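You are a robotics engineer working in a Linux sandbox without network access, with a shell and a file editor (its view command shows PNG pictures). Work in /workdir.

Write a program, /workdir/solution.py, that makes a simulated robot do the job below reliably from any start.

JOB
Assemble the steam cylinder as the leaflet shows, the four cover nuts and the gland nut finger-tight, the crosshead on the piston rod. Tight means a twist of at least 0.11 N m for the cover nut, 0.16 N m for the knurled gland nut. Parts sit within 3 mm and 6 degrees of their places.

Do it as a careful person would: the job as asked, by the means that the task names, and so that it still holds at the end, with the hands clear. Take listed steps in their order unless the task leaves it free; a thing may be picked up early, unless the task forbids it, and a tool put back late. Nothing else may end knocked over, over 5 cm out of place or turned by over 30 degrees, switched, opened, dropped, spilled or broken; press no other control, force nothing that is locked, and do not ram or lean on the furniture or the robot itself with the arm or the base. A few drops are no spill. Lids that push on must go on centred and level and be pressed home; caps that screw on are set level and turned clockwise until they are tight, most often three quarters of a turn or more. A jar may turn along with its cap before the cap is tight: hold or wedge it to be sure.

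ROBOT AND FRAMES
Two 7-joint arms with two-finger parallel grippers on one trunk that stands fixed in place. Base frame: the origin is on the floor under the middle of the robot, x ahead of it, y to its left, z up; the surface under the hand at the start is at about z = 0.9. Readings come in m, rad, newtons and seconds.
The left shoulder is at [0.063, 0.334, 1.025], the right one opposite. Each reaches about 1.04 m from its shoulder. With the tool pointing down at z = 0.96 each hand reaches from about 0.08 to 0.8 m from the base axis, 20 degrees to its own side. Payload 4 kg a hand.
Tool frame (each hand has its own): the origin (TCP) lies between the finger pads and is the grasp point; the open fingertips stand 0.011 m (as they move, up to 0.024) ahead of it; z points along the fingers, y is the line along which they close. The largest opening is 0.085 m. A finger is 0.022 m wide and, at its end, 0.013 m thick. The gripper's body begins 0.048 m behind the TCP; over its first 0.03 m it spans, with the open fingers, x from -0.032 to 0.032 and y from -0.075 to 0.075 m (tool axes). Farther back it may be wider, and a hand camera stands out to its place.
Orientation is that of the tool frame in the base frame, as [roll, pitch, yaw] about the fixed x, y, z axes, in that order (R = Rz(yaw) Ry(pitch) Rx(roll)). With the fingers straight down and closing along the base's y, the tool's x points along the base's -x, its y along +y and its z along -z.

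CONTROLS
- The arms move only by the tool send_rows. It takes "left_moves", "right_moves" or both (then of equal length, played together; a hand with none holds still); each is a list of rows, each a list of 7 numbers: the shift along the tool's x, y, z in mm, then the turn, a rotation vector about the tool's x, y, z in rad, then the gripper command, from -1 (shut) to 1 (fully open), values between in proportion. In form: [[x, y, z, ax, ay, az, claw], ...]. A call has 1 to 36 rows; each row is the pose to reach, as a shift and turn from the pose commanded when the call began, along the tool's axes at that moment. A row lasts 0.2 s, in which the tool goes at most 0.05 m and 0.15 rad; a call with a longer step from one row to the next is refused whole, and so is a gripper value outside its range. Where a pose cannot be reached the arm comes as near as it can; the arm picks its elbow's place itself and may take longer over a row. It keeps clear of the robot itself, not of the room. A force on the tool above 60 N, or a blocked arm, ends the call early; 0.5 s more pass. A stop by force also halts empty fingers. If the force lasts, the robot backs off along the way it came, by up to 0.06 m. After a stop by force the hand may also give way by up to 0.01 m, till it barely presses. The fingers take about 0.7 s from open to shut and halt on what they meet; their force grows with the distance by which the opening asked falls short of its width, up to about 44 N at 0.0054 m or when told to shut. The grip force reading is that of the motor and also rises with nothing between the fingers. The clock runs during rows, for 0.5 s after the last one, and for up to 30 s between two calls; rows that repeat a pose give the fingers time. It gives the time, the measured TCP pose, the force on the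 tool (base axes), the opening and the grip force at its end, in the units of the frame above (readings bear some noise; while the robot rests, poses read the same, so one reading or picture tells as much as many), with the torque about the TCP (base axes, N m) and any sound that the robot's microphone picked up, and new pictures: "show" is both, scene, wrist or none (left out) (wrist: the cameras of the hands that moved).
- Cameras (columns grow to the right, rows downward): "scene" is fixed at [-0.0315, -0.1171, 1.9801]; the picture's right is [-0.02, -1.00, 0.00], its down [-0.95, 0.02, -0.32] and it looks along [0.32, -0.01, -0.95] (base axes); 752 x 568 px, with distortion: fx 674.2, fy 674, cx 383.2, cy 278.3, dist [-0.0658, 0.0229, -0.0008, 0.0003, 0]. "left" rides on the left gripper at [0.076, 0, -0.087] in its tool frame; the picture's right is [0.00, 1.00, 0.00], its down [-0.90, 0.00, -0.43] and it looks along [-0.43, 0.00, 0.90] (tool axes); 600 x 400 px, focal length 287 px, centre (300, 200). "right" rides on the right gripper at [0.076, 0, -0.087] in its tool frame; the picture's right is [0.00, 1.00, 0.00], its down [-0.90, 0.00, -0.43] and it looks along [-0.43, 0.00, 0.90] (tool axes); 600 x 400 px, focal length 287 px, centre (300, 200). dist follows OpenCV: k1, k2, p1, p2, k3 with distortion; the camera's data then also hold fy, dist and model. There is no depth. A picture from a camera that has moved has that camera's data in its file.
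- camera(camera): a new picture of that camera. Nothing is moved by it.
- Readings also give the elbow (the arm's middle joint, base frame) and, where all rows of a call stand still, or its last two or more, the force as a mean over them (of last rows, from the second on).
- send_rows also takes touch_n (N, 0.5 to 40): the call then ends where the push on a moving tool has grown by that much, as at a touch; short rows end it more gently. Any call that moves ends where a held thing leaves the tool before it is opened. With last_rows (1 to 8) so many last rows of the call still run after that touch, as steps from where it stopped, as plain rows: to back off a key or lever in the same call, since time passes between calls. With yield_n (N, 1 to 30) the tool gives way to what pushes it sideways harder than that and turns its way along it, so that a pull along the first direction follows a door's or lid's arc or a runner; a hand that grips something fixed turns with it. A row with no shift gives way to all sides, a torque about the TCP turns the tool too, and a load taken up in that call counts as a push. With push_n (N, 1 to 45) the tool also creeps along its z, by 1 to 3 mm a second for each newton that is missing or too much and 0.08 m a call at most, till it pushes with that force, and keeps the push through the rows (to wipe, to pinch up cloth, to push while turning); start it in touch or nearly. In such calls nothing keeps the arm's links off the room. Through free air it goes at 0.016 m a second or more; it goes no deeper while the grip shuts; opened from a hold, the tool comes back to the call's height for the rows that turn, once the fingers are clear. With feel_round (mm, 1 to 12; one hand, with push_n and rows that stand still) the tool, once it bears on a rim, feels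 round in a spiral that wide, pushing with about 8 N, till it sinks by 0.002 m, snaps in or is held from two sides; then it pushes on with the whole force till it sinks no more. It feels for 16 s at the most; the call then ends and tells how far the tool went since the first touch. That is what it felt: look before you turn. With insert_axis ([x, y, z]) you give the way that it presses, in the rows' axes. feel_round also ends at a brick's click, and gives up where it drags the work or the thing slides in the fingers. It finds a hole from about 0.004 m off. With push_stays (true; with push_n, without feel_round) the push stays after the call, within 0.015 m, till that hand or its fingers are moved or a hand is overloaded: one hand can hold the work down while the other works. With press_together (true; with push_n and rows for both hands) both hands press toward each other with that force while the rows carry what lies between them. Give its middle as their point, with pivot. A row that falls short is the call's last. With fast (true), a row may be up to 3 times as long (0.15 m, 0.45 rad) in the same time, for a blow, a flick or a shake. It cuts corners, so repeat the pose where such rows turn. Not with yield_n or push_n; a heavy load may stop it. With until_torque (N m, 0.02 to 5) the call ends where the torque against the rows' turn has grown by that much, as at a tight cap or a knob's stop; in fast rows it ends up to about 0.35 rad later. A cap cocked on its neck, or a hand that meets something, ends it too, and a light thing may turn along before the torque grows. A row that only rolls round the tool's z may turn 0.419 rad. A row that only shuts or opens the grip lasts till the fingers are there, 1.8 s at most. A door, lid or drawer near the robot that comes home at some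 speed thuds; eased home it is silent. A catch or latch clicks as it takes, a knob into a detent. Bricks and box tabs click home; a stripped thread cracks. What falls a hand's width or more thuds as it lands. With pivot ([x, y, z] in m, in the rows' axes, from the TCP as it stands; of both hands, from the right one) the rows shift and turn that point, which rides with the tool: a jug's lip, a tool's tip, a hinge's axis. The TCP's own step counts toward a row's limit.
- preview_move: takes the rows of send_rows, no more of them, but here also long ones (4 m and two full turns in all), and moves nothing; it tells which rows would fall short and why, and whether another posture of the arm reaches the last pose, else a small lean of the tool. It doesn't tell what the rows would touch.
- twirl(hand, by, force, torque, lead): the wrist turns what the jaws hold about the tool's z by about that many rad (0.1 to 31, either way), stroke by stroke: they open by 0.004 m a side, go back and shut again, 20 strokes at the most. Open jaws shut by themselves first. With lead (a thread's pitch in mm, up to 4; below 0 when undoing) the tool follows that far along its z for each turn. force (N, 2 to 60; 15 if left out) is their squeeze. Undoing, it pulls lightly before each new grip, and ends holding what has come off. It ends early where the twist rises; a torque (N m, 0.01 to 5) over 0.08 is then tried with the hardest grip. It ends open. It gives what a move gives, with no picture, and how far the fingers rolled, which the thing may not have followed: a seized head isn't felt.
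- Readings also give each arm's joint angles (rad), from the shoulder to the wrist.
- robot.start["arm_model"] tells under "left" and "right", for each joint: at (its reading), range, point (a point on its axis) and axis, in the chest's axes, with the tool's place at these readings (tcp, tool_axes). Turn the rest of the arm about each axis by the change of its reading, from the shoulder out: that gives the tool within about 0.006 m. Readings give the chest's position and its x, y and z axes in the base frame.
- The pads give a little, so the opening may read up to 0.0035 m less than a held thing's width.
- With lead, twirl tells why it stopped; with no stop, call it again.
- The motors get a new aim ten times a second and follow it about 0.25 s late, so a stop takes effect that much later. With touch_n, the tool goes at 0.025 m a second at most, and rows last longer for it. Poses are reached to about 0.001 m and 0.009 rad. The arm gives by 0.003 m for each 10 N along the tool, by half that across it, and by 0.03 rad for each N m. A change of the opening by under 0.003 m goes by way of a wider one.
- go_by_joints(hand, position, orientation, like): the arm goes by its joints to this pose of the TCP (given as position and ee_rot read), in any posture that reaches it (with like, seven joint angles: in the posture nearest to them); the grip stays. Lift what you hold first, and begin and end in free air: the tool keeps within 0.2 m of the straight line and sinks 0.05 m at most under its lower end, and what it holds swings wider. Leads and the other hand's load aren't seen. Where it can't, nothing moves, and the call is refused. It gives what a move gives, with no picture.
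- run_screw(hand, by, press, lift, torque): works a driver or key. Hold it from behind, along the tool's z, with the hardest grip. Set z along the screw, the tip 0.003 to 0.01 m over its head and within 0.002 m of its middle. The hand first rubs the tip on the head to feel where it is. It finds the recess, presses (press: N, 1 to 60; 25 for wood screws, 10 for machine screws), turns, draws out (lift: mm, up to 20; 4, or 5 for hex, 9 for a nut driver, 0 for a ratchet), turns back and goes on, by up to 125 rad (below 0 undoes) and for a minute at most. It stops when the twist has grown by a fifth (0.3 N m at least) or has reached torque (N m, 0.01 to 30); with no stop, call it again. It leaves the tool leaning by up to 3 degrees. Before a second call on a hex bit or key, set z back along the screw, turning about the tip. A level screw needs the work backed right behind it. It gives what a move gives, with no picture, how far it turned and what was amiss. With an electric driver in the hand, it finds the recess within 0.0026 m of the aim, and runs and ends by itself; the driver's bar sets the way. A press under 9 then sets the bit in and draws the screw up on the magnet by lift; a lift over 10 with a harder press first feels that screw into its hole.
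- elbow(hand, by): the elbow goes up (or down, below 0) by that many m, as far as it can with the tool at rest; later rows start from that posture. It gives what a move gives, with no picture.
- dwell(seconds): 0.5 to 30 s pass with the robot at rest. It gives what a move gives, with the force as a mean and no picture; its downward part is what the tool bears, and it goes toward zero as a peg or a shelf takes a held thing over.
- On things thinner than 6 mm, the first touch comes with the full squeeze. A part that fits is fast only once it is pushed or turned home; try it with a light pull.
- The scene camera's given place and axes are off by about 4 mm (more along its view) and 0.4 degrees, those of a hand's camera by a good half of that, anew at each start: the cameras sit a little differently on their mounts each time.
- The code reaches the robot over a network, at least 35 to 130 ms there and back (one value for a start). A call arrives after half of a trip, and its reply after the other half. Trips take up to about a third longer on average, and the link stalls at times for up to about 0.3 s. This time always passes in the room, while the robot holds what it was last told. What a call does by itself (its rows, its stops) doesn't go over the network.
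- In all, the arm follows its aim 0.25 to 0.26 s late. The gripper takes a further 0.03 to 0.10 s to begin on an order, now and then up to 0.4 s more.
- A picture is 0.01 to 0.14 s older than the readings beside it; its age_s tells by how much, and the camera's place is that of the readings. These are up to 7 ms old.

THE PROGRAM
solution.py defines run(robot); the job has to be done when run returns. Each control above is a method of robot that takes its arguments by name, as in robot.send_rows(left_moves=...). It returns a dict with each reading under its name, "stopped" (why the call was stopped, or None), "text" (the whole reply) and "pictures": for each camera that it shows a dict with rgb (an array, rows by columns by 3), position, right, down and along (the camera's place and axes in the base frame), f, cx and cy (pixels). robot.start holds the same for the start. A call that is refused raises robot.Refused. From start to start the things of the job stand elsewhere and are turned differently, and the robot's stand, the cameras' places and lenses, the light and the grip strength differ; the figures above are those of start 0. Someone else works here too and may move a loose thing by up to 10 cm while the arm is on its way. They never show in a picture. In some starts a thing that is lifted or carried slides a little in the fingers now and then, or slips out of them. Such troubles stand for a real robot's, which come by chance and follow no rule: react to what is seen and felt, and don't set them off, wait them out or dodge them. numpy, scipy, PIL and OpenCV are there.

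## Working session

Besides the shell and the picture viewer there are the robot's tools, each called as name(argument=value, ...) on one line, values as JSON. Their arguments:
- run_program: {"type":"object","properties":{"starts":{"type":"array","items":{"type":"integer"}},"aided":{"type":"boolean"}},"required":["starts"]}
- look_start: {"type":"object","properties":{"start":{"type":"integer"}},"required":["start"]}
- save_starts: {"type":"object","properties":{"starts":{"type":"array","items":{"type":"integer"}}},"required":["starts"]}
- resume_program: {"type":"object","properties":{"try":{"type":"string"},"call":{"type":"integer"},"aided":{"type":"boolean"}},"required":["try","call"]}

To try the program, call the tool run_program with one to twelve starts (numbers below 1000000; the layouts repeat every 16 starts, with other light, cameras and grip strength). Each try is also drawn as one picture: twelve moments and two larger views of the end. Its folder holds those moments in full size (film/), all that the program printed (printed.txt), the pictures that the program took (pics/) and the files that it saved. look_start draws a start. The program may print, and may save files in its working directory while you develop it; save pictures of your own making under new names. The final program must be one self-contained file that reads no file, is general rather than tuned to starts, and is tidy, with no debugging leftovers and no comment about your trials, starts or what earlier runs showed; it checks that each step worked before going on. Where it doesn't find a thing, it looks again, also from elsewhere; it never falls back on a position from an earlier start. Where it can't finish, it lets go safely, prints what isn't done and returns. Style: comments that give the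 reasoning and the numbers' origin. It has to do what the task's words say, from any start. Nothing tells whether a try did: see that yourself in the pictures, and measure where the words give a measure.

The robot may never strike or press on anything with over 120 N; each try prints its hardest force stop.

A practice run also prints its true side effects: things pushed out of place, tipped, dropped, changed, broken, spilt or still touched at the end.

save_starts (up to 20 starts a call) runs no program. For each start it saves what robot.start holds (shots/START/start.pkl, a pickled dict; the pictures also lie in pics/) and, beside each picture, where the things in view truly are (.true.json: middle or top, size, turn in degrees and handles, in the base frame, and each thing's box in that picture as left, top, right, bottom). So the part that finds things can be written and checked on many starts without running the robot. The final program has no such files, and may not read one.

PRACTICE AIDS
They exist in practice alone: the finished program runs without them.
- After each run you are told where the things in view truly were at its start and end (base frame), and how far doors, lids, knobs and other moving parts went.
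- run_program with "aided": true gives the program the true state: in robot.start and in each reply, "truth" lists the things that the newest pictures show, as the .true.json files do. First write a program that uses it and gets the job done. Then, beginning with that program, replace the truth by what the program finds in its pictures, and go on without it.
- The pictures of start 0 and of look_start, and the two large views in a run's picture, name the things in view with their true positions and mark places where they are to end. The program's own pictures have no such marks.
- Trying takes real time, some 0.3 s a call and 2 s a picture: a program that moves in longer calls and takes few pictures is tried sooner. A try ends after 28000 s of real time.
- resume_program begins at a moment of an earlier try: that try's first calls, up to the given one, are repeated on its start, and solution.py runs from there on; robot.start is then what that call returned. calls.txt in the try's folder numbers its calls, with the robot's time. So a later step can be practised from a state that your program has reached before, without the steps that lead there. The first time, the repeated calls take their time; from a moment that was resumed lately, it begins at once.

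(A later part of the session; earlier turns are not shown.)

```bash
cd /workdir; cat src/f_station.py
```

```text
# ------------------------------------------------------------- finding and moving loose parts

# Large parts come first: once they are known, their holes cannot be taken for rings.
PARTS = {GASKET: 1, COVER: 1, PISTON: 1, GLAND: 1, CROSSHEAD: 1, RING: 2, BUSH: 1, NUT: 4}
# Between them these views show all sides of the cylinder and the bench to both sides of it.
# Each is aimed at x, y from the cylinder, facing an azimuth, at a slant (degrees), from a distance.
TOURS = {"left": [(-0.08, -0.08, 0, 25, 0.32), (-0.05, 0.22, 45, 25, 0.32), (0.12, 0.25, 90, 5, 0.3),
                  (0, 0, 90, 25, 0.32), (0.03, 0, 180, 25, 0.32), (0.14, -0.02, 250, 15, 0.32),
                  (0, 0, 270, 35, 0.33), (-0.1, -0.15, 290, 25, 0.3)],
         "right": [(-0.1, -0.25, 0, 25, 0.3), (-0.1, -0.48, -45, 25, 0.3), (-0.1, -0.42, -90, 5, 0.3),
                   (-0.1, -0.4, 180, 15, 0.3), (-0.1, -0.3, 90, 35, 0.32)]}
BENCH_FRONT = -0.188    # the bench's edge, from the cylinder
WORK_AREA = np.array([0.03, -0.07, 0]), (0.23, 0.55)    # its middle, from the cylinder, and half its size
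# Leeways, as for refine. One view hardly tells height, so that stays with what the part rests on.
PROPPED = np.array([5 * MM, 5 * MM, 0.2 * MM, 0.05, 0.05, 0.2])
# In the tool's axes. The pads fix a held part's turn about x. As it is gripped, its depth between
# the fingers is known from what it rests on; what slides later on goes along the fingers.
GRIPPED = np.array([2 * MM, 1 * MM, 0.2 * MM, 0.005, 0.01, 0.05])
HELD = np.array([0.3 * MM, 1 * MM, 3 * MM, 0.005, 0.03, 0.05])


class Station:
    """What is known of the bench, and the means to take parts from it and to set them down."""

    def __init__(self, robot):
        self.bench = Bench()
        self.left, self.right = self.arms = [Arm(robot, side, self.bench) for side in ("left", "right")]
        self.cylinder = self.leaflet = None
        self.fitted = []            # the parts that are on the cylinder
        self.tries = 0              # how often the present step has failed
        self.chance = np.random.default_rng(0)

    def loose(self, shape=None):
        return [thing for thing in self.bench.things
                if thing.shape in PARTS and thing not in self.fitted and shape in (None, thing.shape)]

    def missing(self, shape):
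        return PARTS[shape] - sum(thing.shape is shape for thing in self.bench.things)

    def use(self, arm):
        """Only one arm is over the bench at a time."""
        (self.right if arm is self.left else self.left).park()
        return arm

    def go(self, arm, goal):
        if not arm.travel(goal):
            raise Trouble(f"there is no clear way for the {arm.side} arm")

    # ---- looking

    def survey(self):
        """Find the fixtures, calibrate both cameras and find the parts."""
        self.find_fixtures()
        views, shift = [], -0.02 * (self.tries % 3)
        for arm in self.arms:
            own = self.tour(arm, shift)
            if not calibrate(own, self.bench):
                own += self.tour(arm, shift + 0.04)
                if not calibrate(own, self.bench):
                    raise Trouble(f"the {arm.side} camera's views of the bench do not agree")
            # The hand that does the fitting is the one to measure the cylinder.
            if arm is self.left and not self.measure(self.cylinder, own):
                raise Trouble("the cylinder does not look as it should")
            views += own
        self.measure(self.leaflet, views)       # if that fails, the first look is good to 3 mm
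        # The board is of the same wood as the bench, so that only some of its edges show.
        find(BOARD, 1, self.place(-0.1, -0.24), (0.1, 0.1), views, self.bench, least=0.3)
        self.take_stock(views, self.place(*WORK_AREA[0]), WORK_AREA[1])

    def place(self, x, y, z=0.0):
        return carried(self.cylinder.frame, np.array([x, y, z]))

    def measure(self, fixture, views):
        """Take a fixture's pose anew, now that the cameras are calibrated; False if it hardly shows."""
        self.bench.things.remove(fixture)
        seen = fit_near(fixture.shape, self.bench.ground(fixture.middle[None])[0], 0.012, views, self.bench)
        self.bench.things.append(fixture)
        self.note("measure", seen, fixture)
        if seen.score > FAINT:
            fixture.frame = seen.frame
        return seen.score > FAINT

    def find_fixtures(self):
        """Look from high up, where nothing can be hit, till cylinder and leaflet are seen.
        The cameras are not yet calibrated, which lowers the scores."""
        self.bench.things, views = [], []
        for arm in self.arms[::-1]:
            arm.lens.error = np.eye(4)
            arm.unfold()
        for x, y, yaw, least in ((0.27, 0.25, 0.15, 0.44), (0.3, 0.2, 0.7, 0.41),
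                                 (0.36, 0.3, 0.3, 0.38), (0.27, 0.3, 1.2, 0.34)):
            for arm in self.arms:
                arm.travel(pose((x, arm.sign * y, HIGH), turn(arm.sign * yaw * Z) @ FINGERS_DOWN))
                views.append(arm.look())
            cylinder = find(CYLINDER, 1, np.array([0.45, 0.1, 0]), (0.2, 0.3), views, self.bench, least)
            if cylinder:            # the leaflet stands to its right
                self.cylinder = cylinder[0]
                leaflet = find(LEAFLET, 1, self.place(0.1, -0.36), (0.12, 0.12), views, self.bench, least)
                if leaflet:
                    self.leaflet = leaflet[0]
                    self.bench.things += [Thing(shape, self.cylinder.frame) for shape in BYSTANDERS]
                    return
            self.bench.things = []
        raise Trouble("the cylinder and its leaflet are not to be seen")

    def tour(self, arm, shift=0.0):
        """Pictures of this arm's side of the bench; a `shift` gives other viewpoints."""
        self.use(arm)
        views = [arm.look_at(self.place(x + shift, y + shift), azimuth * DEG + 10 * shift, distance, slant * DEG)
                 for x, y, azimuth, slant, distance in TOURS[arm.side]]
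        return [view for view in views if view]

    def take_stock(self, views, middle, half):
        """Within `half` (x, y) of a place, check the known parts and look for all that are missing."""
        def inside(thing, margin=0.0):
            return (np.abs(thing.middle - middle)[:2] < np.add(half, margin)).all()

        for part in filter(inside, self.loose()):
            seen = refine(part, views, self.bench, RESTING if is_upright(part) else LEANING)
            if seen.shown > 0.8 and seen.score < max(part.score - 0.15, FAINT):
                self.bench.things.remove(part)
            elif seen.score > CERTAIN:
                part.shape = by_colour(part, views, self.bench)
        tower = self.cylinder if inside(self.cylinder, 0.05) else None
        for shape in PARTS:
            count = self.missing(shape) + (self.missing(BUSH) if shape is RING else 0)
            if count > 0 and shape is not BUSH:
                for part in find(shape, count, middle, half, views, self.bench, tower=tower):
                    under = shifted(pose(part.frame[:3, 3]), -STAND.height * Z)
                    if (shape is GASKET and abs(under[2, 3] - self.bench.height) < 2 * MM
                            and all(thing.shape is not STAND for thing in self.bench.things)):
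                        self.bench.things.append(Thing(STAND, under))

    def look_round(self, place):
        """Find anew what lies near a place: a part may be moved by 0.1 m, or roll as far."""
        arm = self.use(self.left if place[1] > -0.1 else self.right)
        doubted = [part for part in self.loose() if length(part.middle - place) < 0.005]
        place = place * (1, 1, 0) + self.bench.height * Z
        views = [arm.look_at(place, azimuth, 0.33, 20 * DEG) for azimuth in np.arange(4) * np.pi / 2]
        for part in doubted:
            self.bench.things.remove(part)
        self.take_stock([view for view in views if view], place, (0.14, 0.14))

    def look_everywhere(self, shift=0.0):
        views = self.tour(self.left, shift) + self.tour(self.right, shift)
        self.take_stock(views, self.place(*WORK_AREA[0]), np.add(WORK_AREA[1], abs(shift)))

    def locate(self, shape):
        """The loose part of this kind that lies nearest to the cylinder; those in doubt come last."""
        for shift in (0.0, 0.04, -0.04):
            if not self.loose(shape):
                print(f"looking over the whole bench for a {shape.name}")
                self.look_everywhere(shift)
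        if not self.loose(shape):
            raise Hopeless(f"no {shape.name} is to be seen")
        return min(self.loose(shape), key=lambda part: (part.score < CLEAR,
                                                        length(part.middle - self.cylinder.middle)))

    def sight(self, arm, part):
        """Look at a part that the hand is over and note where it is. Gives how far it has moved."""
        views, before = [arm.look()], Thing(part.shape, part.frame)
        if self.bench.hides(carried(part.frame, part.shape.skin[::5]), views[0].eye, [part]).mean() > 0.4:
            return 0.0              # the flange may come between camera and fingertips
        seen = refine(part, views, self.bench, RESTING if is_upright(part) else PROPPED)
        if seen.score < CERTAIN and is_upright(part):
            self.bench.things.remove(part)
            places = part.frame[:3, 3] + lattice(spread(0.015, 1.5 * MM), spread(0.015, 1.5 * MM), 0)
            other = fit(part.shape, upright(part.shape, min(10 * DEG, 6 * MM / part.shape.reach)),
                        places, views, self.bench, RESTING)
            self.bench.things.append(part)
            seen = other if other.score > seen.score + 0.05 else seen
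        if seen.score < (FAINT if length(seen.middle - part.middle) < 2 * MM else LIKELY):
            self.bench.blanks.append(part.middle)
            raise Trouble(f"the {part.shape.name} is not where it was", part.middle)
        part.frame, part.score = seen.frame, seen.score
        part.shape = by_colour(part, views, self.bench)
        if part.shape is not before.shape:
            return np.inf
        if not part.shape.period:   # a round part has no turn of its own
            part.frame = pointed(pose(seen.frame[:3, 3], before.frame[:3, :3]), seen.frame[:3, 2])
        return length(carried(part.frame, part.shape.skin) - carried(before.frame, part.shape.skin)).max()

    def sight_held(self, arm, leeway):
        """See how the part sits in the hand that is to fit it. False if it does not show, or is tipped."""
        arm.check_hold()
        view, shape, options = arm.look(), arm.held.shape, []
        for shift in np.array([0, 3, -3, 6, -6])[:, None] * MM * np.eye(3)[leeway[:3].argmax()]:
            options.append(refine(Thing(shape, view.tool @ shifted(arm.held.frame, shift)), [view],
                                  self.bench, leeway, axes=view.tool[:3, :3]))
        seen = max(options, key=lambda seen: seen.score)
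        self.note("grip", seen, view)
        held = np.linalg.inv(view.tool) @ seen.frame
        if seen.score < FAINT or np.pi - lean_of(held) > 7 * DEG:
            return False
        # The turn of a small part is known better from the pads on its faces than from a picture.
        # So is its lean, unless a large part has plainly swung between the pads.
        turned = held if shape in (GASKET, COVER) else arm.held.frame
        swung = shape.reach > 0.05 and np.pi - lean_of(held) > 1.5 * DEG
        arm.held = Thing(shape, pointed(pose(held[:3, 3], turned[:3, :3]), held[:3, 2] if swung else -Z))
        return True

    def note(self, *what):
        pass

    # ---- handling

    def take(self, part, grasp):
        """Take the part and lift it. False if it turns out to lie so differently that the grasp
        has to be planned anew."""
        arm, pinch = self.use(grasp.arm), grasp.pinch
        grip = np.linalg.inv(part.frame) @ grasp.tool       # the grasp follows the part as it is seen
        arm.opening = pinch.opening
        self.go(arm, backed(grasp.tool, HOVER))
        if self.sight(arm, part) > 4 * MM:
            return False
        try:
            if not arm.line(backed(part.frame @ grip, 0.014), step=5 * MM, touch_n=6):
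                raise Trouble(f"the hand met something on its way to the {part.shape.name}", part.middle)
            if self.sight(arm, part) > 4 * MM:
                return False
            tool = part.frame @ grip
            arm.line(backed(tool, 0.012))
            # Heights read up to 1.5 mm wrong, so go 2 mm deeper unless the fingertips touch.
            if arm.touch(tool[:3, 2] * 0.014, 4):
                if within(tool, arm.tool[:3, 3])[2] < -3 * MM:
                    raise Trouble(f"the fingers could not get round the {part.shape.name}", part.middle)
                arm.line(backed(arm.aim, 1.2 * MM))
            arm.grip(0.0)
            # The pads give by up to 3.5 mm; a nut may be held across its flats or its corners.
            if not -3.5 * MM < arm.width - pinch.width < (2 * MM if grasp.square else 5 * MM):
                width = arm.width
                self.bench.blanks += [part.middle] * (width < 5 * MM)
                arm.grip(pinch.opening)
                raise Trouble(f"the fingers shut to {width / MM:.0f} mm on the {part.shape.name}", part.middle)
            # Closing has centred the part between the pads; along them it stays where it was.
            off = within(arm.tool, carried(tool, 0.02 * Z)) - 0.02 * Z
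            arm.held = Thing(part.shape, shifted(np.linalg.inv(grip), off * (1, 0, 1)))
            arm.pinch, arm.held_width, arm.source = pinch, arm.width, part
            self.bench.things.remove(part)
            if grasp.square:
                self.sight_held(arm, GRIPPED)
        except Trouble:
            self.bench.mishaps.append(grasp.tool)
            raise
        finally:
            if arm.held and part.middle[2] > self.bench.height + 0.08:      # it may hang on a stud or the rod
                arm.shift(0.06 * Z, step=5 * MM, touch_n=20)
            else:
                arm.withdraw(HOVER - max(0, -within(part.frame @ grip, arm.aim[:3, 3])[2]))
        arm.check_hold()
        return True

    def spots(self, arm):
        """Clear places on the bench for the held part, the best first."""
        shape = arm.held.shape
        if shape is GASKET:                     # from the flat bench it could not be picked up again
            yield from (thing.frame[:3, 3] + STAND.height * Z for thing in self.bench.things if thing.shape is STAND)
        elif shape.reach > 0.05 and is_upright(arm.source) and arm.source.frame[2, 3] < self.bench.height + 0.02:
            yield arm.source.frame[:3, 3]       # a large part is best put back where it was
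        cell = 5 * MM
        xs, ys = np.arange(BENCH_FRONT, 0.2, cell), np.arange(-0.55, 0.35, cell)
        places = self.place(0, 0) + lattice(xs, ys, 0)
        free = (self.bench.distance(places + 2.5 * MM * Z) > 2 * MM).reshape(len(xs), len(ys))
        free[0] = False
        room = cv2.distanceTransform(free.astype(np.uint8), cv2.DIST_L2, 5).ravel() * cell
        edge = places[:, 0] - places[0, 0]
        # Room round it counts most; then a short way, the left hand's own side, and being far
        # enough from the bench's edge for a dropped part to stay on it.
        worth = (np.minimum(room, shape.reach + 0.04) - 0.04 * length(places - arm.tool[:3, 3])
                 - 0.1 * np.maximum(0.05 - places[:, 1], 0) - (places[:, 1] < -CROSSING) / 10 + 0.2 * np.minimum(edge, 0.1))
        # Close to the cylinder the hand has no room, and behind it on the right the leaflet is in the way.
        x, y, _ = (places - self.cylinder.middle).T
        worth[(room < shape.half[0] + cell) | (edge < 0.045) | (np.hypot(x, y) < 0.135) | ((x > 0) & (y < 0.1))
              | (arm.sign * places[:, 1] < -CROSSING)] = -1
        while worth.max() > -1:
            place = places[worth.argmax()]
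            worth[length(places - place) < 0.025] = -1
            yield place

    def laid(self, arm, place, yaw, righting):
        """The tool pose that puts the held part on a place. If `righting`, that is upright, or so near
        to it that the part rights itself or at least comes off its head; otherwise it is as it lay."""
        held = arm.held
        tool = spun(yaw) @ np.linalg.inv(held.frame)
        short = np.pi - lean_of(tool) - (STEEPEST - DEG)
        if not righting or (short > held.shape.rights and lean_of(arm.source.frame) < 110 * DEG):
            tool = spun(yaw) @ arm.source.frame @ np.linalg.inv(held.frame)
        elif short > 0:
            tool = pointed(tool, unit(tool[:3, 2] * (1, 1, 0)) * np.sin(STEEPEST - DEG) - Z * np.cos(STEEPEST - DEG))
        points = np.vstack([hand_points(arm.pinch.opening, arm.held_width)[:, :3],
                            carried(held.frame, held.shape.skin)])
        return shifted(tool, place - np.r_[carried(tool, held.middle)[:2], carried(tool, points)[:, 2].min()])

    def placings(self, arm):
        """Tool poses at which to let go of the held part, each with the part as it will then lie. First come
        those after which the left hand can take it well, then any that right it, and last its old place."""
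        held, cloud = arm.held, hand_points(arm.pinch.opening, arm.held_width)
        places = list(itertools.islice(self.spots(arm), 60))
        for (righting, choosy), place in itertools.product(((True, True), (True, False), (False, False)), places):
            tools = np.array([self.laid(arm, place, yaw, righting) for yaw in np.arange(24) * 15 * DEG])
            tools = tools[workable(arm, tools) & workable(arm, tools + pose(0.025 * Z) - pose())]
            for tool in sorted(tools, key=lambda tool: abs(arm.roll_of(tool) - arm.roll_of(arm.aim))):
                part = landed(Thing(held.shape, tool @ held.frame), place[2])
                if (side_room(shifted(tool, 2 * MM * Z), cloud, self.bench, []) < 2 * MM
                        or self.bench.distance(carried(part.frame, held.shape.skin) + 4 * MM * Z).min() < 2 * MM):
                    continue
                regrasp = choosy and best_grasp([self.left], part, self.bench, only_square=is_upright(part))
                if not choosy or (regrasp and regrasp.stands and (regrasp.cost < 3 or not is_upright(part))):
                    yield tool, part
        yield arm.source.frame @ np.linalg.inv(held.frame), arm.source

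    def set_down(self, arm):
        """Put the held part on the bench and draw the hand back."""
        for tool, part in self.placings(arm):
            if arm.travel(shifted(tool, 0.025 * Z)):
                arm.check_hold()
                arm.touch(-0.033 * Z, 3 + 60 * part.shape.reach)
                arm.check_hold()
                arm.release()
                self.bench.things.append(part)
                arm.withdraw(HOVER)
                return part
        raise Hopeless(f"there is no free place to set the {arm.held.shape.name} down")

    def drag(self, part):
        """Press lightly on a part that lies too close to something, and draw it into the open.
        False if there is no way to."""
        for arm, tool, way in drags(self.arms, part, self.bench, self.chance):
            self.use(arm).opening = 0.0
            if arm.travel(backed(tool, HOVER)):
                self.note("drag", part, arm, tool, way)
                if arm.line(backed(tool, 0.012), step=5 * MM, touch_n=6):
                    arm.settle(backed(tool, 0.008))
                    if arm.touch(tool[:3, 2] * 0.024, 3):
                        arm.rub(way, 5)
                arm.withdraw(HOVER)
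                self.look_round(part.middle)
                return True
        return False

    def shift_out(self, part):
        """Bring a part that cannot be taken squarely to a better place, or at least nearer to that.
        A small part is dragged rather than taken by a poor grasp, the more so once tries have failed."""
        grasp = best_grasp(self.arms, part, self.bench)
        poor = grasp is None or (grasp.cost > (18 if self.tries < 2 else 12) and part.shape.reach < 0.02)
        if poor and self.drag(part):
            return
        if grasp is None:
            raise Trouble(f"the {part.shape.name} lies where the fingers cannot get at it", part.middle)
        if self.take(part, grasp):
            self.set_down(grasp.arm)

    def fetch(self, shape):
        """End with a part of this kind held squarely in the left hand."""
        for _ in range(8):
            part = self.locate(shape)
            grasp = best_grasp([self.left], part, self.bench, only_square=True)
            if grasp is None or grasp.cost > 7.5:
                self.shift_out(part)
            elif self.take(part, grasp):
                return
        raise Trouble(f"the {shape.name} would not come to lie where it can be taken", part.middle)

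    def recover(self, trouble):
        """After a step has failed: empty the hands, and look again where things may have changed."""
        place = trouble.place
        for arm in self.arms:
            if arm.held and arm.holds():
                self.set_down(arm)
            elif arm.held:
                arm.release()
                place = arm.tool[:3, 3]
        if place is not None:
            self.look_round(place)
```

```bash
cd /workdir; cat src/d_arm.py; cat src/e_grasp.py
```

```text
# --------------------------------------------------------------------------------------- arms

CAMERA_PLACE = np.array([0.076, 0, -0.087])     # in the tool frame, from the brief
CAMERA_SLANT = np.arcsin(0.43)                  # between its view and the fingers
WIDE_OPEN = 0.085
HIGH = BENCH_HEIGHT + 0.32      # fingertips above the tallest thing, the 265 mm leaflet


class Arm:
    """One arm with its gripper and camera. `aim` is the commanded pose, `tool` the measured one."""

    def __init__(self, robot, side, bench):
        self.robot, self.side, self.bench = robot, side, bench
        self.sign = 1 if side == "left" else -1     # the right arm's joints 1, 5, 7 count backwards
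        model = robot.start["arm_model"][side]
        chest = np.array(robot.start["chest position"])
        base, shoulder, _, elbow, _, wrist, _ = np.array(model["point"]) + chest
        self.shoulder = np.r_[base[:2], shoulder[2]]
        self.upper, self.fore = length(elbow - shoulder), length(wrist - elbow)
        self.hand = length(model["tcp"] + chest - wrist)
        self.limits = np.array(model["range"])[:, 1]
        self.held = None                            # the part in the fingers, placed in the tool frame
        self.pinch = self.held_width = self.source = None       # how it was taken, and from where
        self._read(robot.start)
        self.aim, self.opening = self.tool, WIDE_OPEN
        self.lens = Lens(robot.start["pictures"][side], self.tool)

    def _read(self, reply):
        def own(name):
            return np.array(reply[f"{self.side}_{name}"])
        self.tool = pose(own("position"), Rotation.from_euler("xyz", own("ee_rot")).as_matrix())
        self.force, self.torque = own("force"), own("torque")
        self.width, self.angles, self.elbow = float(own("gripper_width")), own("joint angles"), own("elbow")
        self.stopped = reply["stopped"]

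    def joints(self, frames):
        """Joint angles for tool poses with the elbow straight up, and whether each is in reach.
        With the elbow up, no link but the hand comes down among the things on the bench."""
        frames = np.asarray(frames)
        wrist = frames[..., :3, 3] - self.hand * frames[..., :3, 2] - self.shoulder
        span, bearing = length(wrist), np.arctan2(wrist[..., 1], wrist[..., 0])
        bend = np.arccos(np.clip((span ** 2 - self.upper ** 2 - self.fore ** 2)
                                 / (2 * self.upper * self.fore), -1, 1))
        lift = np.arccos(wrist[..., 2] / span) - np.arctan2(self.fore * np.sin(bend),
                                                            self.upper + self.fore * np.cos(bend))
        forearm = Rotation.from_euler("ZY", np.stack([bearing, lift + bend], -1)).as_matrix()
        rest = np.swapaxes(forearm, -1, -2) @ frames[..., :3, :3]
        twist = np.arctan2(rest[..., 1, 2], rest[..., 0, 2])
        nod = np.arccos(np.clip(rest[..., 2, 2], -1, 1))
        roll = np.arctan2(-rest[..., 2, 1], rest[..., 2, 0])
        # Margins to the joints' stops, to the stretched arm and to the straight wrist: near any
        # of them the arm swings its elbow out to keep up.
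        fine = ((bend > 0.4) & (bend < self.limits[3] - 0.08) & (np.abs(twist) < 1.5) & (nod > 0.3)
                & (nod < self.limits[5] - 0.04) & (np.abs(roll) < self.limits[6] - 0.2))
        return np.stack([-self.sign * bearing, lift, 0 * lift, bend, self.sign * twist, nod,
                         self.sign * roll], -1), fine

    def reaches(self, frames):
        return self.joints(frames)[1]

    def roll_of(self, frames):
        """The last joint's angle, counted about the tool's z."""
        return self.sign * self.joints(frames)[0][..., 6]

    def with_roll(self, frame, roll):
        return frame @ spun(roll - self.roll_of(frame))

    # ---- plain moves

    def _send(self, rows, **options):
        claw = np.clip(2 * self.opening / WIDE_OPEN - 1, -1, 1)
        rows = [[*map(float, row), float(claw)] for row in rows]
        self._read(self.robot.send_rows(**{f"{self.side}_moves": rows}, **options))

    def follow(self, frames, **options):
        """Pass through the poses, one per row. Tells whether the last one was come to."""
        for first in range(0, len(frames), 36):
            part, start = frames[first:first + 36], self.aim
            self._send([np.r_[within(start, frame[:3, 3]) / MM, turn_between(start, frame)]
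                        for frame in part], **options)
            self.aim = part[-1]
            if self.stopped:
                self.aim = self.tool
                if "row's line" in self.stopped:    # after a touch the aim stays on the path
                    way = unit(part[-1][:3, 3] - start[:3, 3])
                    self.aim = shifted(start, way * (way @ (self.tool - start)[:3, 3]))
                return False
        return True

    def line(self, goal, step=0.03, **options):
        """Go straight to a pose, `step` per row."""
        shift, twist = (goal - self.aim)[:3, 3], turn_between(self.aim, goal)
        count = max(1, int(np.ceil(max(length(shift) / step, length(twist) / 0.14))))
        return self.follow([shifted(self.aim, shift * part) @ pose(rotation=turn(twist * part))
                            for part in np.arange(1, count + 1) / count], **options)

    def shift(self, vector, **options):
        return self.line(shifted(self.aim, vector), **options)

    def grip(self, opening):
        self.opening = opening
        self._send([np.zeros(6)])
        if self.stopped:
            self.aim = self.tool

    def settle(self, goal, point=np.zeros(3)):
        """Go to a pose and nudge till a point that rides with the tool is right, seen from above:
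        friction in the joints leaves the hand up to 1 mm off."""
        offset = np.zeros(3)
        for _ in range(5):
            self.line(shifted(goal, offset), step=0.01)
            error = (carried(goal, point) - carried(self.tool, point)) * (1, 1, 0)
            if length(error) < 0.5 * MM:
                break
            offset = 0.5 * offset + 0.8 * error

    def touch(self, way, force):
        """Shift by `way` at 10 mm/s, at most till the push has grown by `force`; True at a touch."""
        return not self.shift(way, step=2 * MM, touch_n=force)

    def feel_round(self, force):
        """Push down and spiral out to 4 mm, till the held part finds its way on."""
        self._send([np.zeros(6)] * 2, push_n=force, feel_round=4)
        self.aim = self.tool

    def rub(self, way, force):
        """Shift by `way` at 10 mm/s while pressing along the fingers."""
        self.shift(way, step=2 * MM, push_n=force)
        self.aim = self.tool

    def withdraw(self, distance):
        if distance > MM:
            self.line(backed(self.aim, distance), step=0.012)

    def holds(self):
        return abs(self.width - self.held_width) < 3.5 * MM

    def check_hold(self):
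        if not self.holds():
            raise Trouble(f"the {self.held.shape.name} has slipped out of the fingers")

    def release(self):
        self.held = None
        self.grip(self.pinch.opening)

    def unwind(self, goal):
        """Roll back to a pose on the same axis; the last joint never goes through its stop."""
        self.roll(self.roll_of(goal) - self.roll_of(self.aim), within(self.aim, goal[:3, 3])[2])
        if length((self.aim - goal)[:3, 3]) > 0.3 * MM or length(turn_between(self.aim, goal)) > 0.004:
            self.line(goal)

    def twist(self, readings):
        """The torque against a clockwise roll, as the mean of readings that scatter by 0.03 N m."""
        torques = [self.torque]
        while len(torques) < readings:
            self._read(self.robot.dwell(seconds=0.5))
            torques.append(self.torque)
        return -np.mean(torques, 0) @ self.tool[:3, 2]

    def roll(self, angle, sink=0.0, **options):
        """Turn about the fingers' axis, sinking along it. A row that hardly shifts may turn 0.419 rad."""
        count = 1 + int(abs(angle) / (0.41 if abs(sink) < 0.3 * MM * abs(angle) else 0.14))
        self._send([np.array([0, 0, sink / MM, 0, 0, angle]) * (row + 1) / count
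                    for row in range(count)], **options)
        self.aim = self.tool if self.stopped else self.aim @ pose(sink * Z, turn(angle * Z))
        return not self.stopped

    def look(self):
        return View(self.robot.camera(camera=self.side)["pictures"][self.side], self.lens, self.width)

    # ---- planned moves

    def cloud(self):
        """Points on the hand and on what it holds, as in hand_points."""
        hand = hand_points(max(self.opening, self.width))
        if self.held is None:
            return hand
        load = carried(self.held.frame, self.held.shape.skin)
        return np.vstack([hand, np.c_[load, np.full(len(load), 2 * MM)]])

    def _leg(self, start, end):
        """Rows along a straight line, with the last joint turning evenly, never through its stop."""
        rolls = self.roll_of([start, end])
        shift = (end - start)[:3, 3]
        swing = length(end[:3, 2] - start[:3, 2]) + abs(rolls[1] - rolls[0])
        count = max(1, int(np.ceil(max(length(shift) / 0.04, swing / 0.13))))
        while True:
            frames = [self.with_roll(pointed(shifted(start, shift * part),
                                             unit(start[:3, 2] + (end - start)[:3, 2] * part)),
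                                     rolls[0] + (rolls[1] - rolls[0]) * part)
                      for part in np.arange(1, count) / count] + [end]
            if max(length(turn_between(a, b)) for a, b in zip([start] + frames, frames)) < 0.147:
                return frames
            count += 1 + count // 8

    def _raised(self, frame, height, like=None):
        """A pose with the fingers down above `frame`, drawn in toward the shoulder till in reach.
        Its last joint stands as at `frame`, or at `like`."""
        roll = np.clip(self.roll_of(frame if like is None else like), -2.8, 2.8)
        place = frame[:3, 3] - frame[:3, 2] * np.clip(height - frame[2, 3], 0, 0.1)
        place[2] = max(place[2], height)
        towards = unit((self.shoulder - place) * (1, 1, 0))
        options = [self.with_roll(pose(place + towards * pull, FINGERS_DOWN), roll)
                   for pull in np.arange(0, 0.2, 0.02)]
        return options[np.argmax(self.reaches(options))]

    def _rows(self, corners, cloud, room):
        """Rows from corner to corner, or None if they leave the arm's reach or come nearer than
        `room` to anything."""
        frames = [frame for a, b in zip(corners, corners[1:]) if not np.allclose(a, b, atol=1e-4)
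                  for frame in self._leg(a, b)] or corners[-1:]
        if not self.reaches(frames[-1:] + frames[1:]).all():
            return None
        poses = np.array([(shifted(b, (a - b)[:3, 3] / 2) @ pose(rotation=turn(turn_between(b, a) / 2)), b)
                          for a, b in zip(corners[:1] + frames, frames)]).reshape(-1, 4, 4)
        # At speed the hand cuts corners. So it needs more room once it is no longer over either
        # end, and takes half steps where it has little.
        away = np.min([length(poses[:, :2, 3] - end[:2, 3]) for end in (corners[0], corners[-1])], 0)
        rooms = self.bench.clearance(poses, cloud)
        if (rooms < np.minimum(room + np.maximum(away - 0.05, 0) / 8, 0.018)).any():
            return None
        return list(poses[(rooms < 0.012) | (np.arange(len(poses)) % 2 == 1)])

    def route(self, goal):
        """The lowest way to the goal that stays in reach and clear of all things, or None."""
        cloud, ends = self.cloud(), (self.aim, goal)
        room = min(0.008, self.bench.clearance(ends, cloud).min() - MM)
        lowest = self.bench.headroom + cloud[:, 2].max()
        heights = lowest + np.array([0, 0.045, 0.09, 0.13, 0.17, 0.22])
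        direct = length((goal - self.aim)[:2, 3]) < 0.08 or min(end[2, 3] for end in ends) > lowest
        for corners in [[]] * int(direct) + [[self._raised(end, height) for end in ends] for height in heights]:
            frames = self._rows([self.aim, *corners, goal], cloud, room)
            if frames:
                return frames
        for room in (room, min(room, 3 * MM)):
            exits = [self._way_out(end, heights, cloud, room) for end in ends]
            frames = all(exits) and self._rows([self.aim, *exits[0], *exits[1][::-1], goal], cloud, room)
            if frames:
                return frames
        return None

    def _way_out(self, end, heights, cloud, room):
        """Corners from a pose to one high up near the body, or None. Far out the arm cannot rise
        above the leaflet, and in a tight place the hand has to edge out before it may turn."""
        firsts = [end, backed(end, 0.06)] + [shifted(end, rise * Z + 0.02 * heading(side * 45 * DEG))
                                             for rise in (0.08, 0.03) for side in range(8)]
        for first in (first for first in firsts if self._rows([end, first], cloud, room)):
            for height, aside in itertools.product(heights, (0, 0.12, -0.12)):
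                corners = [first, self._raised(first, height),
                           self._raised(pose((0.27, end[1, 3] + aside, HIGH), FINGERS_DOWN), HIGH, end)]
                if self._rows([end, *corners], cloud, room):
                    return corners
        return None

    def travel(self, goal):
        """Go to the goal by a clear route and come to rest; False if there is no such route."""
        frames = self.route(goal)
        if frames is None:
            return False
        frames.append(goal)
        for first in range(0, len(frames), 24):
            if not self.follow(frames[first:first + 24]):
                raise Trouble(f"the {self.side} arm was stopped on its way: {self.stopped}")
            if self.elbow_drift() > 0.06:
                self._read(self.robot.elbow(hand=self.side, by=0.3))
        if length((self.tool - goal)[:3, 3]) > 2.5 * MM or length(turn_between(self.tool, goal)) > 0.02:
            self.aim = self.tool                    # the commanded pose was not quite the one believed
            self.line(goal)
        return True

    def elbow_drift(self):
        """How far the elbow is from straight up. It wanders as the arm follows rows."""
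        bearing, lift = self.joints(self.aim)[0][:2]
        return length(self.shoulder - self.elbow
                      + self.upper * (np.sin(lift) * heading(-self.sign * bearing) + np.cos(lift) * Z))

    def straighten(self):
        """Take the posture that `joints` expects. The hand strays meanwhile, so it must be high up."""
        angles = self.joints(self.aim)[0]
        if np.abs(self.angles - angles).max() > 0.4:
            try:
                self._read(self.robot.go_by_joints(
                    hand=self.side, position=self.aim[:3, 3].tolist(), like=angles.tolist(),
                    orientation=Rotation.from_matrix(self.aim[:3, :3]).as_euler("xyz").tolist()))
            except self.robot.Refused:      # nothing has moved; raising the elbow does most of it
                self._read(self.robot.elbow(hand=self.side, by=0.3))

    def viewpoints(self, target, azimuth, distance, slant=CAMERA_SLANT):
        """Tool poses in reach that show the target, the nearest first to the view asked for:
        from `distance`, facing `azimuth`, at `slant` from straight down."""
        options = []
        for swing, tip, back in itertools.product(np.arange(-60, 61, 20) * DEG,
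                                                  np.array([0, -12, 12]) * DEG, (0, 0.04, -0.04, 0.08)):
            rotation = turn((azimuth + swing) * Z) @ turn((CAMERA_SLANT - slant - tip) * Y) @ FINGERS_DOWN
            # The target is put 6 degrees above the picture's middle, well clear of the fingers.
            sight = turn((6 * DEG - CAMERA_SLANT) * Y) @ Z * (distance + back)
            options.append((abs(swing) + 2 * abs(tip) + 6 * abs(back),
                            pose(target - rotation @ (CAMERA_PLACE + sight), rotation)))
        frames = np.array([frame for _, frame in sorted(options, key=lambda option: option[0])])
        return frames[self.reaches(frames)]

    def look_at(self, target, azimuth, distance, slant):
        """A picture of the target from about the view asked for, or None if there is none to be had."""
        for frame in self.viewpoints(target, azimuth, distance, slant):
            # The piston, 145 mm high, may not have been found yet.
            if (frame[2, 3] > self.bench.height + 0.17 and self.bench.clearance([frame], self.cloud())[0] > 0.012
                    and self.travel(frame)):
                return self.look()
        return None

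    def unfold(self):
        """From wherever the hand starts, with the bench still unknown, to a high pose near the body."""
        inward = unit((self.shoulder - self.aim[:3, 3]) * (1, 1, 0))
        self.shift(0.03 * inward + max(0, HIGH - 0.02 - self.aim[2, 3]) * Z)
        self.line(self.with_roll(pose((0.27, self.sign * 0.25, HIGH), FINGERS_DOWN),
                                 np.clip(self.sign * self.angles[6], -2.5, 2.5)))
        self.straighten()

    def park(self):
        """Go up beside the own shoulder, where the other arm never comes."""
        place = np.r_[self.shoulder[:2] + (0.15, self.sign * 0.22), HIGH]
        if length(self.aim[:3, 3] - place) > 0.01 and not self.travel(
                self.with_roll(pose(place, FINGERS_DOWN), np.clip(self.roll_of(self.aim), -2.5, 2.5))):
            raise Trouble(f"the {self.side} arm has no clear way back")
        self.straighten()


# ------------------------------------------------------------------------------------- grasps

HOVER = 0.07            # the hand looks at a part from this far back before it takes it
STEEPEST = 52 * DEG     # the most that the fingers are leaned
CROSSING = 0.25         # how far a hand goes past the robot's middle, well short of the parked arm


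class Pinch:
    """Two faces `width` apart by which a part can be held. Their middle is `height` above its
    underside and `radius` off its axis, toward one of the `bearings` along which the fingers close.
    The fingertips reach `bite` past it. Given in mm and degrees."""

    def __init__(self, height, width, bite, bearings, radius=0, steady=True):
        self.height, self.width, self.bite, self.radius = np.array([height, width, bite, radius]) * MM
        self.bearings = np.array(bearings) * DEG
        self.steady = steady                    # good enough to fit the part with
        self.opening = self.width + 9 * MM      # on the way in


AROUND = range(0, 180, 15)
PINCHES = {
    # The gasket is wider than the hand opens: it is taken across its band, between two holes.
    GASKET: [Pinch(1, 32.7, 6, [quarter + off for quarter in range(0, 360, 90) for off in (0, -15, 15)], 45.65)],
    # By the rod; if the piston lies, close to its heavy end or by that.
    PISTON: [Pinch(112, 14, 18, AROUND), Pinch(47, 14, 9, AROUND, steady=False),
             Pinch(12, 60, 7, AROUND, steady=False)],
    COVER: [Pinch(32, 34, 9, AROUND)],          # by the stuffing box
    NUT: [Pinch(4, 17, 2.7, (0, 60, 120)), Pinch(4, 19.6, 2.7, AROUND, steady=False)],
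    BUSH: [Pinch(4, 24, 2.7, AROUND)],
    RING: [Pinch(4, 24, 2.7, AROUND)],
    GLAND: [Pinch(7.5, 45, 3, AROUND)],
    # Fingers that come aslant meet the crosshead's slippers, which are wider than its body.
    CROSSHEAD: [Pinch(38, 22, 10, [90]), Pinch(38, 44, 10, [0]), Pinch(34, 25.2, 10, [90], steady=False),
                Pinch(7, 25.6, 8, AROUND, steady=False)],
}


class Grasp:
    """A tool pose at which an arm takes a part. A `square` one leaves the part level and well
    inside the left hand, ready to be fitted; any other only serves to move it somewhere better.
    With one that `stands`, the hand can lean far enough to set the part upright."""

    def __init__(self, arm, pinch, tool, square, stands, cost):
        self.arm, self.pinch, self.tool = arm, pinch, tool
        self.square, self.stands, self.cost = square, stands, cost


def is_upright(part):
    return lean_of(part.frame) < 3 * DEG


def landed(part, height):
    """How a part comes to rest when it is let go on level ground."""
    frame = pointed(part.frame, Z) if lean_of(part.frame) < part.shape.rights else part.frame
    middle = part.middle * (1, 1, 0) + (height + part.shape.depth(frame[:3, :3])) * Z
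    return Thing(part.shape, pose(middle - frame[:3, :3] @ part.shape.middle, frame[:3, :3]))


def workable(arm, tools):
    """Whether the arm can be at each pose and also hover behind it."""
    tools = np.asarray(tools)
    return (arm.reaches(tools) & arm.reaches(backed(tools, HOVER))
            & (arm.sign * tools[..., 1, 3] > -CROSSING) & (tools[..., 2, 2] < -np.cos(STEEPEST)))


def attitudes(arm, part):
    """The plain grasp along each bearing, and the same with the hand pitched about that line."""
    shape = part.shape
    for pinch in PINCHES[shape]:
        # A tall part would swing in its usual pinch, or reach into the palm, if the hand were pitched.
        plain_only = pinch.steady and shape.height > 0.05 and pinch.width < 0.03
        pitches = [0] if plain_only else np.arange(-135, 136, 7.5) * DEG
        for bearing, flip, pitch in itertools.product(pinch.bearings, (-1, 1), pitches):
            contact = part.frame @ pose(
                pinch.radius * heading(bearing) + pinch.height * Z,
                turn((bearing + flip * np.pi / 2) * Z) @ FINGERS_DOWN @ turn(pitch * Y))
            tool, steep = backed(contact, fingertip(pinch.width) - pinch.bite), np.pi - lean_of(contact)
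            if steep < STEEPEST and workable(arm, tool):
                square = (arm.side == "left" and abs(pitch) < DEG and pinch.steady
                          and (is_upright(part) or shape in (GASKET, COVER)))
                swing = abs(arm.roll_of(tool) - arm.roll_of(arm.aim))
                stands = abs(pitch) < STEEPEST + shape.rights - 4 * DEG
                cost = ((abs(pitch) + steep / 2) / (15 * DEG) + 0.15 * swing + 2 * (not pinch.steady)
                        + 6 * (not stands) + 2 * (arm.side == "right"))
                yield Grasp(arm, pinch, tool, square, stands, cost)


def variants(plain):
    """The grasp with the part off the middle of the pads, or less deep between them."""
    thin = plain.pinch.radius > 0       # the pads' edges ride over the gasket unless they reach well below it
    for slide, shallow in itertools.product(np.array([0, -3, 3, -6, 6]) * MM,
                                            np.linspace(0, 3 * MM if thin else 4 * MM, 4)):
        square = plain.square and abs(slide) < 5 * MM and (shallow < 2 * MM or thin)
        yield Grasp(plain.arm, plain.pinch, plain.tool @ pose((slide, 0, -shallow)), square, plain.stands,
                    plain.cost + (abs(slide) / 3 + shallow) / MM + 6 * (not square))


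def side_room(tool, cloud, bench, but):
    """How far, 4, 2 or 1 mm, the hand may be off sideways on its way in to a pose; else 0."""
    for room in (4 * MM, 2 * MM, MM):
        if all(bench.clearance([shifted(backed(tool, back), room * side) for side in (X, -X, Y, -Y)],
                               cloud, but).min() > 0.3 * MM for back in (0, 0.008, 0.02, 0.04, HOVER)):
            return room
    return 0


def fits_round(grasp, part):
    """Whether the pads can close on their faces without the hand meeting the rest of the part."""
    hand = hand_points(grasp.pinch.width)[:, :3]
    gaps = part.distance(carried(grasp.tool, hand))
    return gaps[hand[:, 2] < -0.03].min() > 3 * MM and (part.shape is GASKET or gaps.min() > -1.5 * MM)


def best_grasp(arms, part, bench, only_square=False):
    """The cheapest grasp with room for the hand, open and shut, and with the part in view; or None.
    A unit of cost is 15 degrees of pitch, 3 mm off the pads' middle or 1 mm less depth."""
    best = None
    plains = [plain for arm in arms for plain in attitudes(arm, part) if plain.square or not only_square]
    for plain, failed in itertools.product(plains, bench.mishaps):
        plain.cost += 3 * (length((failed - plain.tool)[:3, 3]) < 0.015
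                           and np.abs(np.diag(failed[:3, :3].T @ plain.tool[:3, :3])).min() > np.cos(25 * DEG))
    for plain in sorted(plains, key=lambda plain: plain.cost):
        cloud = hand_points(plain.pinch.opening, plain.pinch.width)
        options = [grasp for grasp in variants(plain) if (grasp.square or not only_square)
                   and (best is None or grasp.cost < best.cost)]
        if not options or bench.clearance([backed(plain.tool, 4 * MM)], cloud, [part])[0] < -6 * MM:
            continue
        eye = carried(backed(plain.tool, HOVER), CAMERA_PLACE)
        hidden = bench.hides(carried(part.frame, part.shape.skin[::11]), eye, [part]).mean()
        for grasp in sorted(options, key=lambda grasp: grasp.cost):
            grasp.cost += 8 * hidden
            if ((best is None or grasp.cost < best.cost) and workable(grasp.arm, grasp.tool)
                    and fits_round(grasp, part) and bench.clearance([grasp.tool], cloud, [part])[0] > 0.7 * MM):
                room = side_room(grasp.tool, cloud, bench, [part])
                grasp.cost += 8 * MM / room - 2 if room else np.inf
                if grasp.cost < (best.cost if best else np.inf):
                    best = grasp
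    return best


def room_on_way_in(tools, cloud, bench, but, backs=(0, 0.02, 0.045, HOVER)):
    """For each pose, the least room that the hand has while it comes in along its fingers."""
    room = np.full(len(tools), np.inf)
    for back, first in itertools.product(backs, range(0, len(tools), 50)):
        open_ = first + np.flatnonzero(room[first:first + 50] > 0)
        if len(open_):
            room[open_] = np.minimum(room[open_], bench.clearance(backed(tools[open_], back), cloud, but))
    return room


def drags(arms, part, bench, chance):
    """For a part that the fingers cannot get round: an arm, a pose with a corner of its shut fingertips
    on the part or in its hole, and the 30 mm shift that draws the part into the open. The best come first;
    `chance` decides between plans about as good, so that one that has failed is not repeated for ever."""
    column = part.middle + np.arange(0, part.shape.reach, 0.5 * MM)[:, None] * Z
    top, cloud = column[part.distance(column) <= 0][-1], hand_points(0.0)
    corners = lattice((-TIP_HALF, TIP_HALF), (-TIP_THICK, TIP_THICK), fingertip(0.0) / MM) * MM
    # Rolled aslant to its lean, the tip has one corner lowest, with both its edges rising from there.
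    angles = np.arange(18) * 20 * DEG + chance.uniform(0, 20 * DEG)
    rotations = [turn(side * Z) @ turn(lean * DEG * Y) @ turn((roll + quarter) * DEG * Z) @ FINGERS_DOWN
                 for side, lean, roll, quarter in itertools.product(angles, (25, 38, 50), (30, 60), (0, 90, 180, 270))]
    tools = np.array([pose(top - rotation @ corners[(corners @ rotation[2]).argmin()], rotation)
                      for rotation in rotations])
    tools = tools[np.any([workable(arm, tools) for arm in arms], 0)]
    rooms = room_on_way_in(tools, cloud, bench, [part])
    tools, rooms = tools[rooms > 0], rooms[rooms > 0]
    body = carried(part.frame, part.shape.skin) + 2 * MM * Z
    around = lattice(spread(0.04, 0.01), spread(0.04, 0.01), bench.height + np.array([0.004, 0.1]))
    plans = []
    for way in 0.03 * heading(angles) if len(tools) else ():
        blocked = np.mean([np.clip(-bench.distance(body + way * share, [part]).min(), 0, 0.01)
                           for share in (0.2, 0.6, 1)])
        crowded = np.mean(bench.distance(around + (top + way) * (1, 1, 0), [part]) < 0)
        ends = tools + pose(way) - pose()
        room = np.min([rooms, room_on_way_in((tools + ends) / 2, cloud, bench, [part], [2 * MM]),
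                       room_on_way_in(ends, cloud, bench, [part])], 0)
        # The unit is 1 mm of room, which counts up to 4 mm. As much is lost for each 3 % of the ground
        # round the goal that is taken up, or 0.3 mm that the part would run into something. A hand that
        # leans the way it goes has its steep side against the hole's rim, and gains up to 2.5.
        worth = (np.minimum(room / MM, 4) - crowded / 0.03 - blocked / (0.3 * MM)
                 - 3.3 * tools[:, :3, 2] @ unit(way) + chance.uniform(0, 1, len(tools)))
        plans += [(worth[number] + (arm.side == "left"), arm, tools[number], way) for arm in arms
                  for number in np.flatnonzero((room > 0) & workable(arm, tools) & workable(arm, ends))]
    return [plan[1:] for plan in sorted(plans, key=lambda plan: -plan[0])[:20]]
```

```bash
cd /workdir; cat dev/lg.py; grep -h proud runs/0[23]*/log.txt | awk '{printf "%s ", $3}'; echo; for r in 210 213; do tail -14 runs/030_start$r/log.txt | cut -c1-230; done
```

```text
import sys,re
# usage: lg.py run t0 t1 [width]
run,t0,t1=sys.argv[1],float(sys.argv[2]),float(sys.argv[3]); w=int(sys.argv[4]) if len(sys.argv)>4 else 200
for l in open(f'/workdir/runs/{run}/log.txt'):
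    m=re.match(r'\[(\d+)\] +(\w+)',l)
    if not m or not t0<=int(m[1])<=t1: continue
    if m[2] in('slide','measure','seated','grip','took','stroke','tight') and len(sys.argv)<6: continue
    if m[2]=='sight' and len(sys.argv)<6: continue
    l=l.replace(" missing []","").replace(" UNSEEN []","").replace(" GHOST []","").replace('np.float64','').replace('send_rows ','').replace('cover nut','nut').replace('packing ring','ring')
    l=re.sub(r' cpu [\d.]+','',l); l=re.sub(r'(\d\.\d\d)\d+',r'\1',l); l=re.sub(r' +',' ',l)
    if m[2]=='call' and ('go_by' in l or "'touch_n': (" in l) and len(sys.argv)<6: continue
    print(l.rstrip()[:w])
0.12 0.01 0.02 -0.08 -0.17 -0.36 -0.20 -0.20 -0.30 -0.00 0.08 0.09 -0.11 0.20 -0.23 -0.33 -0.13 -0.24 0.15 0.05 0.04 0.15 -0.05 0.05 0.27 -0.03 0.21 0.01 0.02 5.38 5.03 0.01 -0.19 -0.09 -0.09 0.12 -0.09 -0.21 -0.20 -0.30 
[1282] take bush[-52, -435, 4] 0.79 left cost 0.08 lean 0.00 cpu 100.49
[1287] sight bush[-52, -436, 4] 0.79 pic 66 moved 1.14 true-est [-0.3  0.2 -0.3] tilt 0 dyaw 0 z 0.9
[1290] sight bush[-51, -436, 4] 0.71 pic 67 moved 0.55 true-est [-0.9  0.2 -0.3] tilt 0 dyaw 0 z 0.9
[1295] grip neck bush 0.65 pic 68 d [-1.3  0.   0.1] turn [ 0.1  0.1 -0. ] true-est [-0.7 -0.2  0.7] tilt 0 dyaw 0 z 0.9 w 24.00
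[1297] took True 24.00
[1300] grip neck bush 0.66 pic 69 d [-0.  -0.5 -0.5] turn [ 0.  -0.1 -0. ] true-est [-0.4 -0.1 -0.3] tilt 0 dyaw 0 z 1.082 w 24.00
[1304]    call 745 send_rows left {'touch_n': 3} row 5 TOUCH F [-0.4  1.  -0.1] at [ 357.7  227.4 1088.5]
[1308]    call 746 send_rows left {'push_n': 5, 'feel_round': 4} row 2 it sank and bears again, or is held from two sides F [-0.7  0.4  0.4] at [ 356.8  228.1 1066.9]
[1309]    call 747 send_rows left {'touch_n': 3} row 2 TOUCH F [0.1 0.2 0.5] at [ 356.7  228.1 1066.9]
[1309] slide gate 24.00 gap 0.68 F [0.1 0.2 0.5]
[1314]    call 751 send_rows left {'touch_n': 8} row 7 TOUCH F [ 0.2 -0.8  1.6] at [ 357.4  228.9 1072.6]
[1314] proud 5.38
[1322]    call 754 go_by_joints left {}  F [ 0.1 -0.3  0.6] at [ 210.1  549.7 1220.4]
[1322] end cpu 101.40 MB 395 pics 69 calls 754
[1074] sight bush[-145, 59, 4] 0.79 pic 59 moved 0.13 true-est [ 1.6  0.8 -0.3] tilt 0 dyaw 0 z 0.9
[1077] sight bush[-145, 59, 4] 0.73 pic 60 moved 0.33 true-est [ 1.3  0.8 -0.3] tilt 0 dyaw 0 z 0.9
[1080]    call 667 send_rows left {'touch_n': 4} row 8 TOUCH F [ 0.2 -0.3  0.2] at [308.5 138.4 923.3]
[1082] grip neck bush 0.55 pic 61 d [ 2.4 -0.3  0. ] turn [ 0.   0.1 -0. ] true-est [1.1 1.  0.3] tilt 0 dyaw 0 z 0.9 w 24.00
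[1084] took True 24.00
[1087] grip neck bush 0.62 pic 62 d [-0.1 -0.2 -0.3] turn [-0.   1.4  0. ] true-est [ 1.1  0.9 -0.4] tilt 0 dyaw 0 z 1.081 w 24.00
[1093]    call 679 send_rows left {'touch_n': 3} row 8 TOUCH F [ 0.8  0.1 -0.1] at [ 452.5   79.3 1082.1]
[1106]    call 680 send_rows left {'push_n': 5, 'feel_round': 4} row 2 it sank and bears again, or is held from two sides F [0.7 0.8 0.8] at [ 452.9   78.8 1067. ]
[1107]    call 681 send_rows left {'touch_n': 3} row 1 TOUCH F [0.9 0.4 0.1] at [ 453.3   78.9 1067. ]
[1107] slide gate 24.00 gap -0.01 F [0.9 0.4 0.1]
[1112]    call 685 send_rows left {'touch_n': 8} row 8 TOUCH F [-0.2 -0.9 -0.7] at [ 452.5   78.4 1072.3]
[1112] proud 5.03
[1123]    call 690 go_by_joints left {}  F [ 0.6  0.1 -0.9] at [ 209.6  550.  1219.9]
[1123] end cpu 61.99 MB 279 pics 62 calls 690
```

```bash
cd /workdir; grep -h -B1 proud runs/030*/log.txt | grep -v '^--' | cut -c1-150 | paste - - | cut -c1-170; ls runs/030_start210; grep -n "^74[5-9]\|^75[0-2]" runs/030_start210/calls.txt | cut -c1-400
```

```text
[1110]    call 674 send_rows left {'touch_n': 8} row 10 TOUCH F [ 0.5 -0.2  0.4] at [ 457.2   31.4 1067.2]	[1110] proud 0.05
[1141]    call 693 send_rows left {'touch_n': 8} row 10 TOUCH F [ 0.9  1.2 -0.1] at [ 456.4   31.2 1067.4]	[1141] proud 0.27
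[1198]    call 726 send_rows left {'touch_n': 8} row 10 TOUCH F [0.2 0.7 0.7] at [ 456.4   32.4 1067.1]	[1198] proud -0.03
[1282]    call 740 send_rows left {'touch_n': 8} row 10 TOUCH F [-0.7 -0.1  0.4] at [ 354.   228.8 1067.4]	[1282] proud 0.21
[1315]    call 763 send_rows left {'touch_n': 8} row 10 TOUCH F [-0.4  0.2  0.5] at [ 355.7  229.1 1067.2]	[1315] proud 0.01
[1351]    call 785 send_rows left {'touch_n': 8} row 10 TOUCH F [0.2 0.3 1.9] at [ 355.4  228.9 1067.2]	[1351] proud 0.02
[1314]    call 751 send_rows left {'touch_n': 8} row 7 TOUCH F [ 0.2 -0.8  1.6] at [ 357.4  228.9 1072.6]	[1314] proud 5.38
[1112]    call 685 send_rows left {'touch_n': 8} row 8 TOUCH F [-0.2 -0.9 -0.7] at [ 452.5   78.4 1072.3]	[1112] proud 5.03
[1272]    call 757 send_rows left {'touch_n': 8} row 10 TOUCH F [0.3 0.6 0.7] at [ 455.8  227.1 1067.3]	[1272] proud 0.01
[1300]    call 777 send_rows left {'touch_n': 8} row 10 TOUCH F [ 0.2 -0.5  0.3] at [ 456.8  228.4 1067.1]	[1300] proud -0.19
[1332]    call 800 send_rows left {'touch_n': 8} row 10 TOUCH F [-0.3  0.7 -0.5] at [ 457.2  227.5 1067.2]	[1332] proud -0.09
[1276]    call 708 send_rows left {'touch_n': 8} row 10 TOUCH F [ 0.2 -0.4  1.1] at [ 354.1  227.7 1067.1]	[1276] proud -0.09
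[1309]    call 727 send_rows left {'touch_n': 8} row 10 TOUCH F [0.2 0.7 1. ] at [ 356.4  229.4 1067.3]	[1309] proud 0.12
[1344]    call 751 send_rows left {'touch_n': 8} row 10 TOUCH F [ 0.4 -0.2  1.4] at [ 354.7  227.1 1067.1]	[1344] proud -0.09
[1160]    call 695 send_rows left {'touch_n': 8} row 10 TOUCH F [ 0.1 -0.8 -0.1] at [ 454.7  181.  1067.2]	[1160] proud -0.21
[1200]    call 719 send_rows left {'touch_n': 8} row 10 TOUCH F [-0.4  0.3 -0.3] at [ 453.8  180.2 1067.2]	[1200] proud -0.20
[1236]    call 741 send_rows left {'touch_n': 8} row 10 TOUCH F [ 0.3 -0.8  0.7] at [ 453.2  180.2 1067.1]	[1236] proud -0.30
calls.txt
film
film.png
log.txt
pics
printed.txt
solution.py
stock33.pkl
stock37.pkl
745:745 1304.0 s send_rows
746:746 1308.3 s send_rows
747:747 1309.4 s send_rows
748:748 1310.4 s send_rows
749:749 1311.4 s send_rows
750:750 1312.4 s send_rows
751:751 1314.4 s send_rows
752:752 1315.7 s send_rows
```

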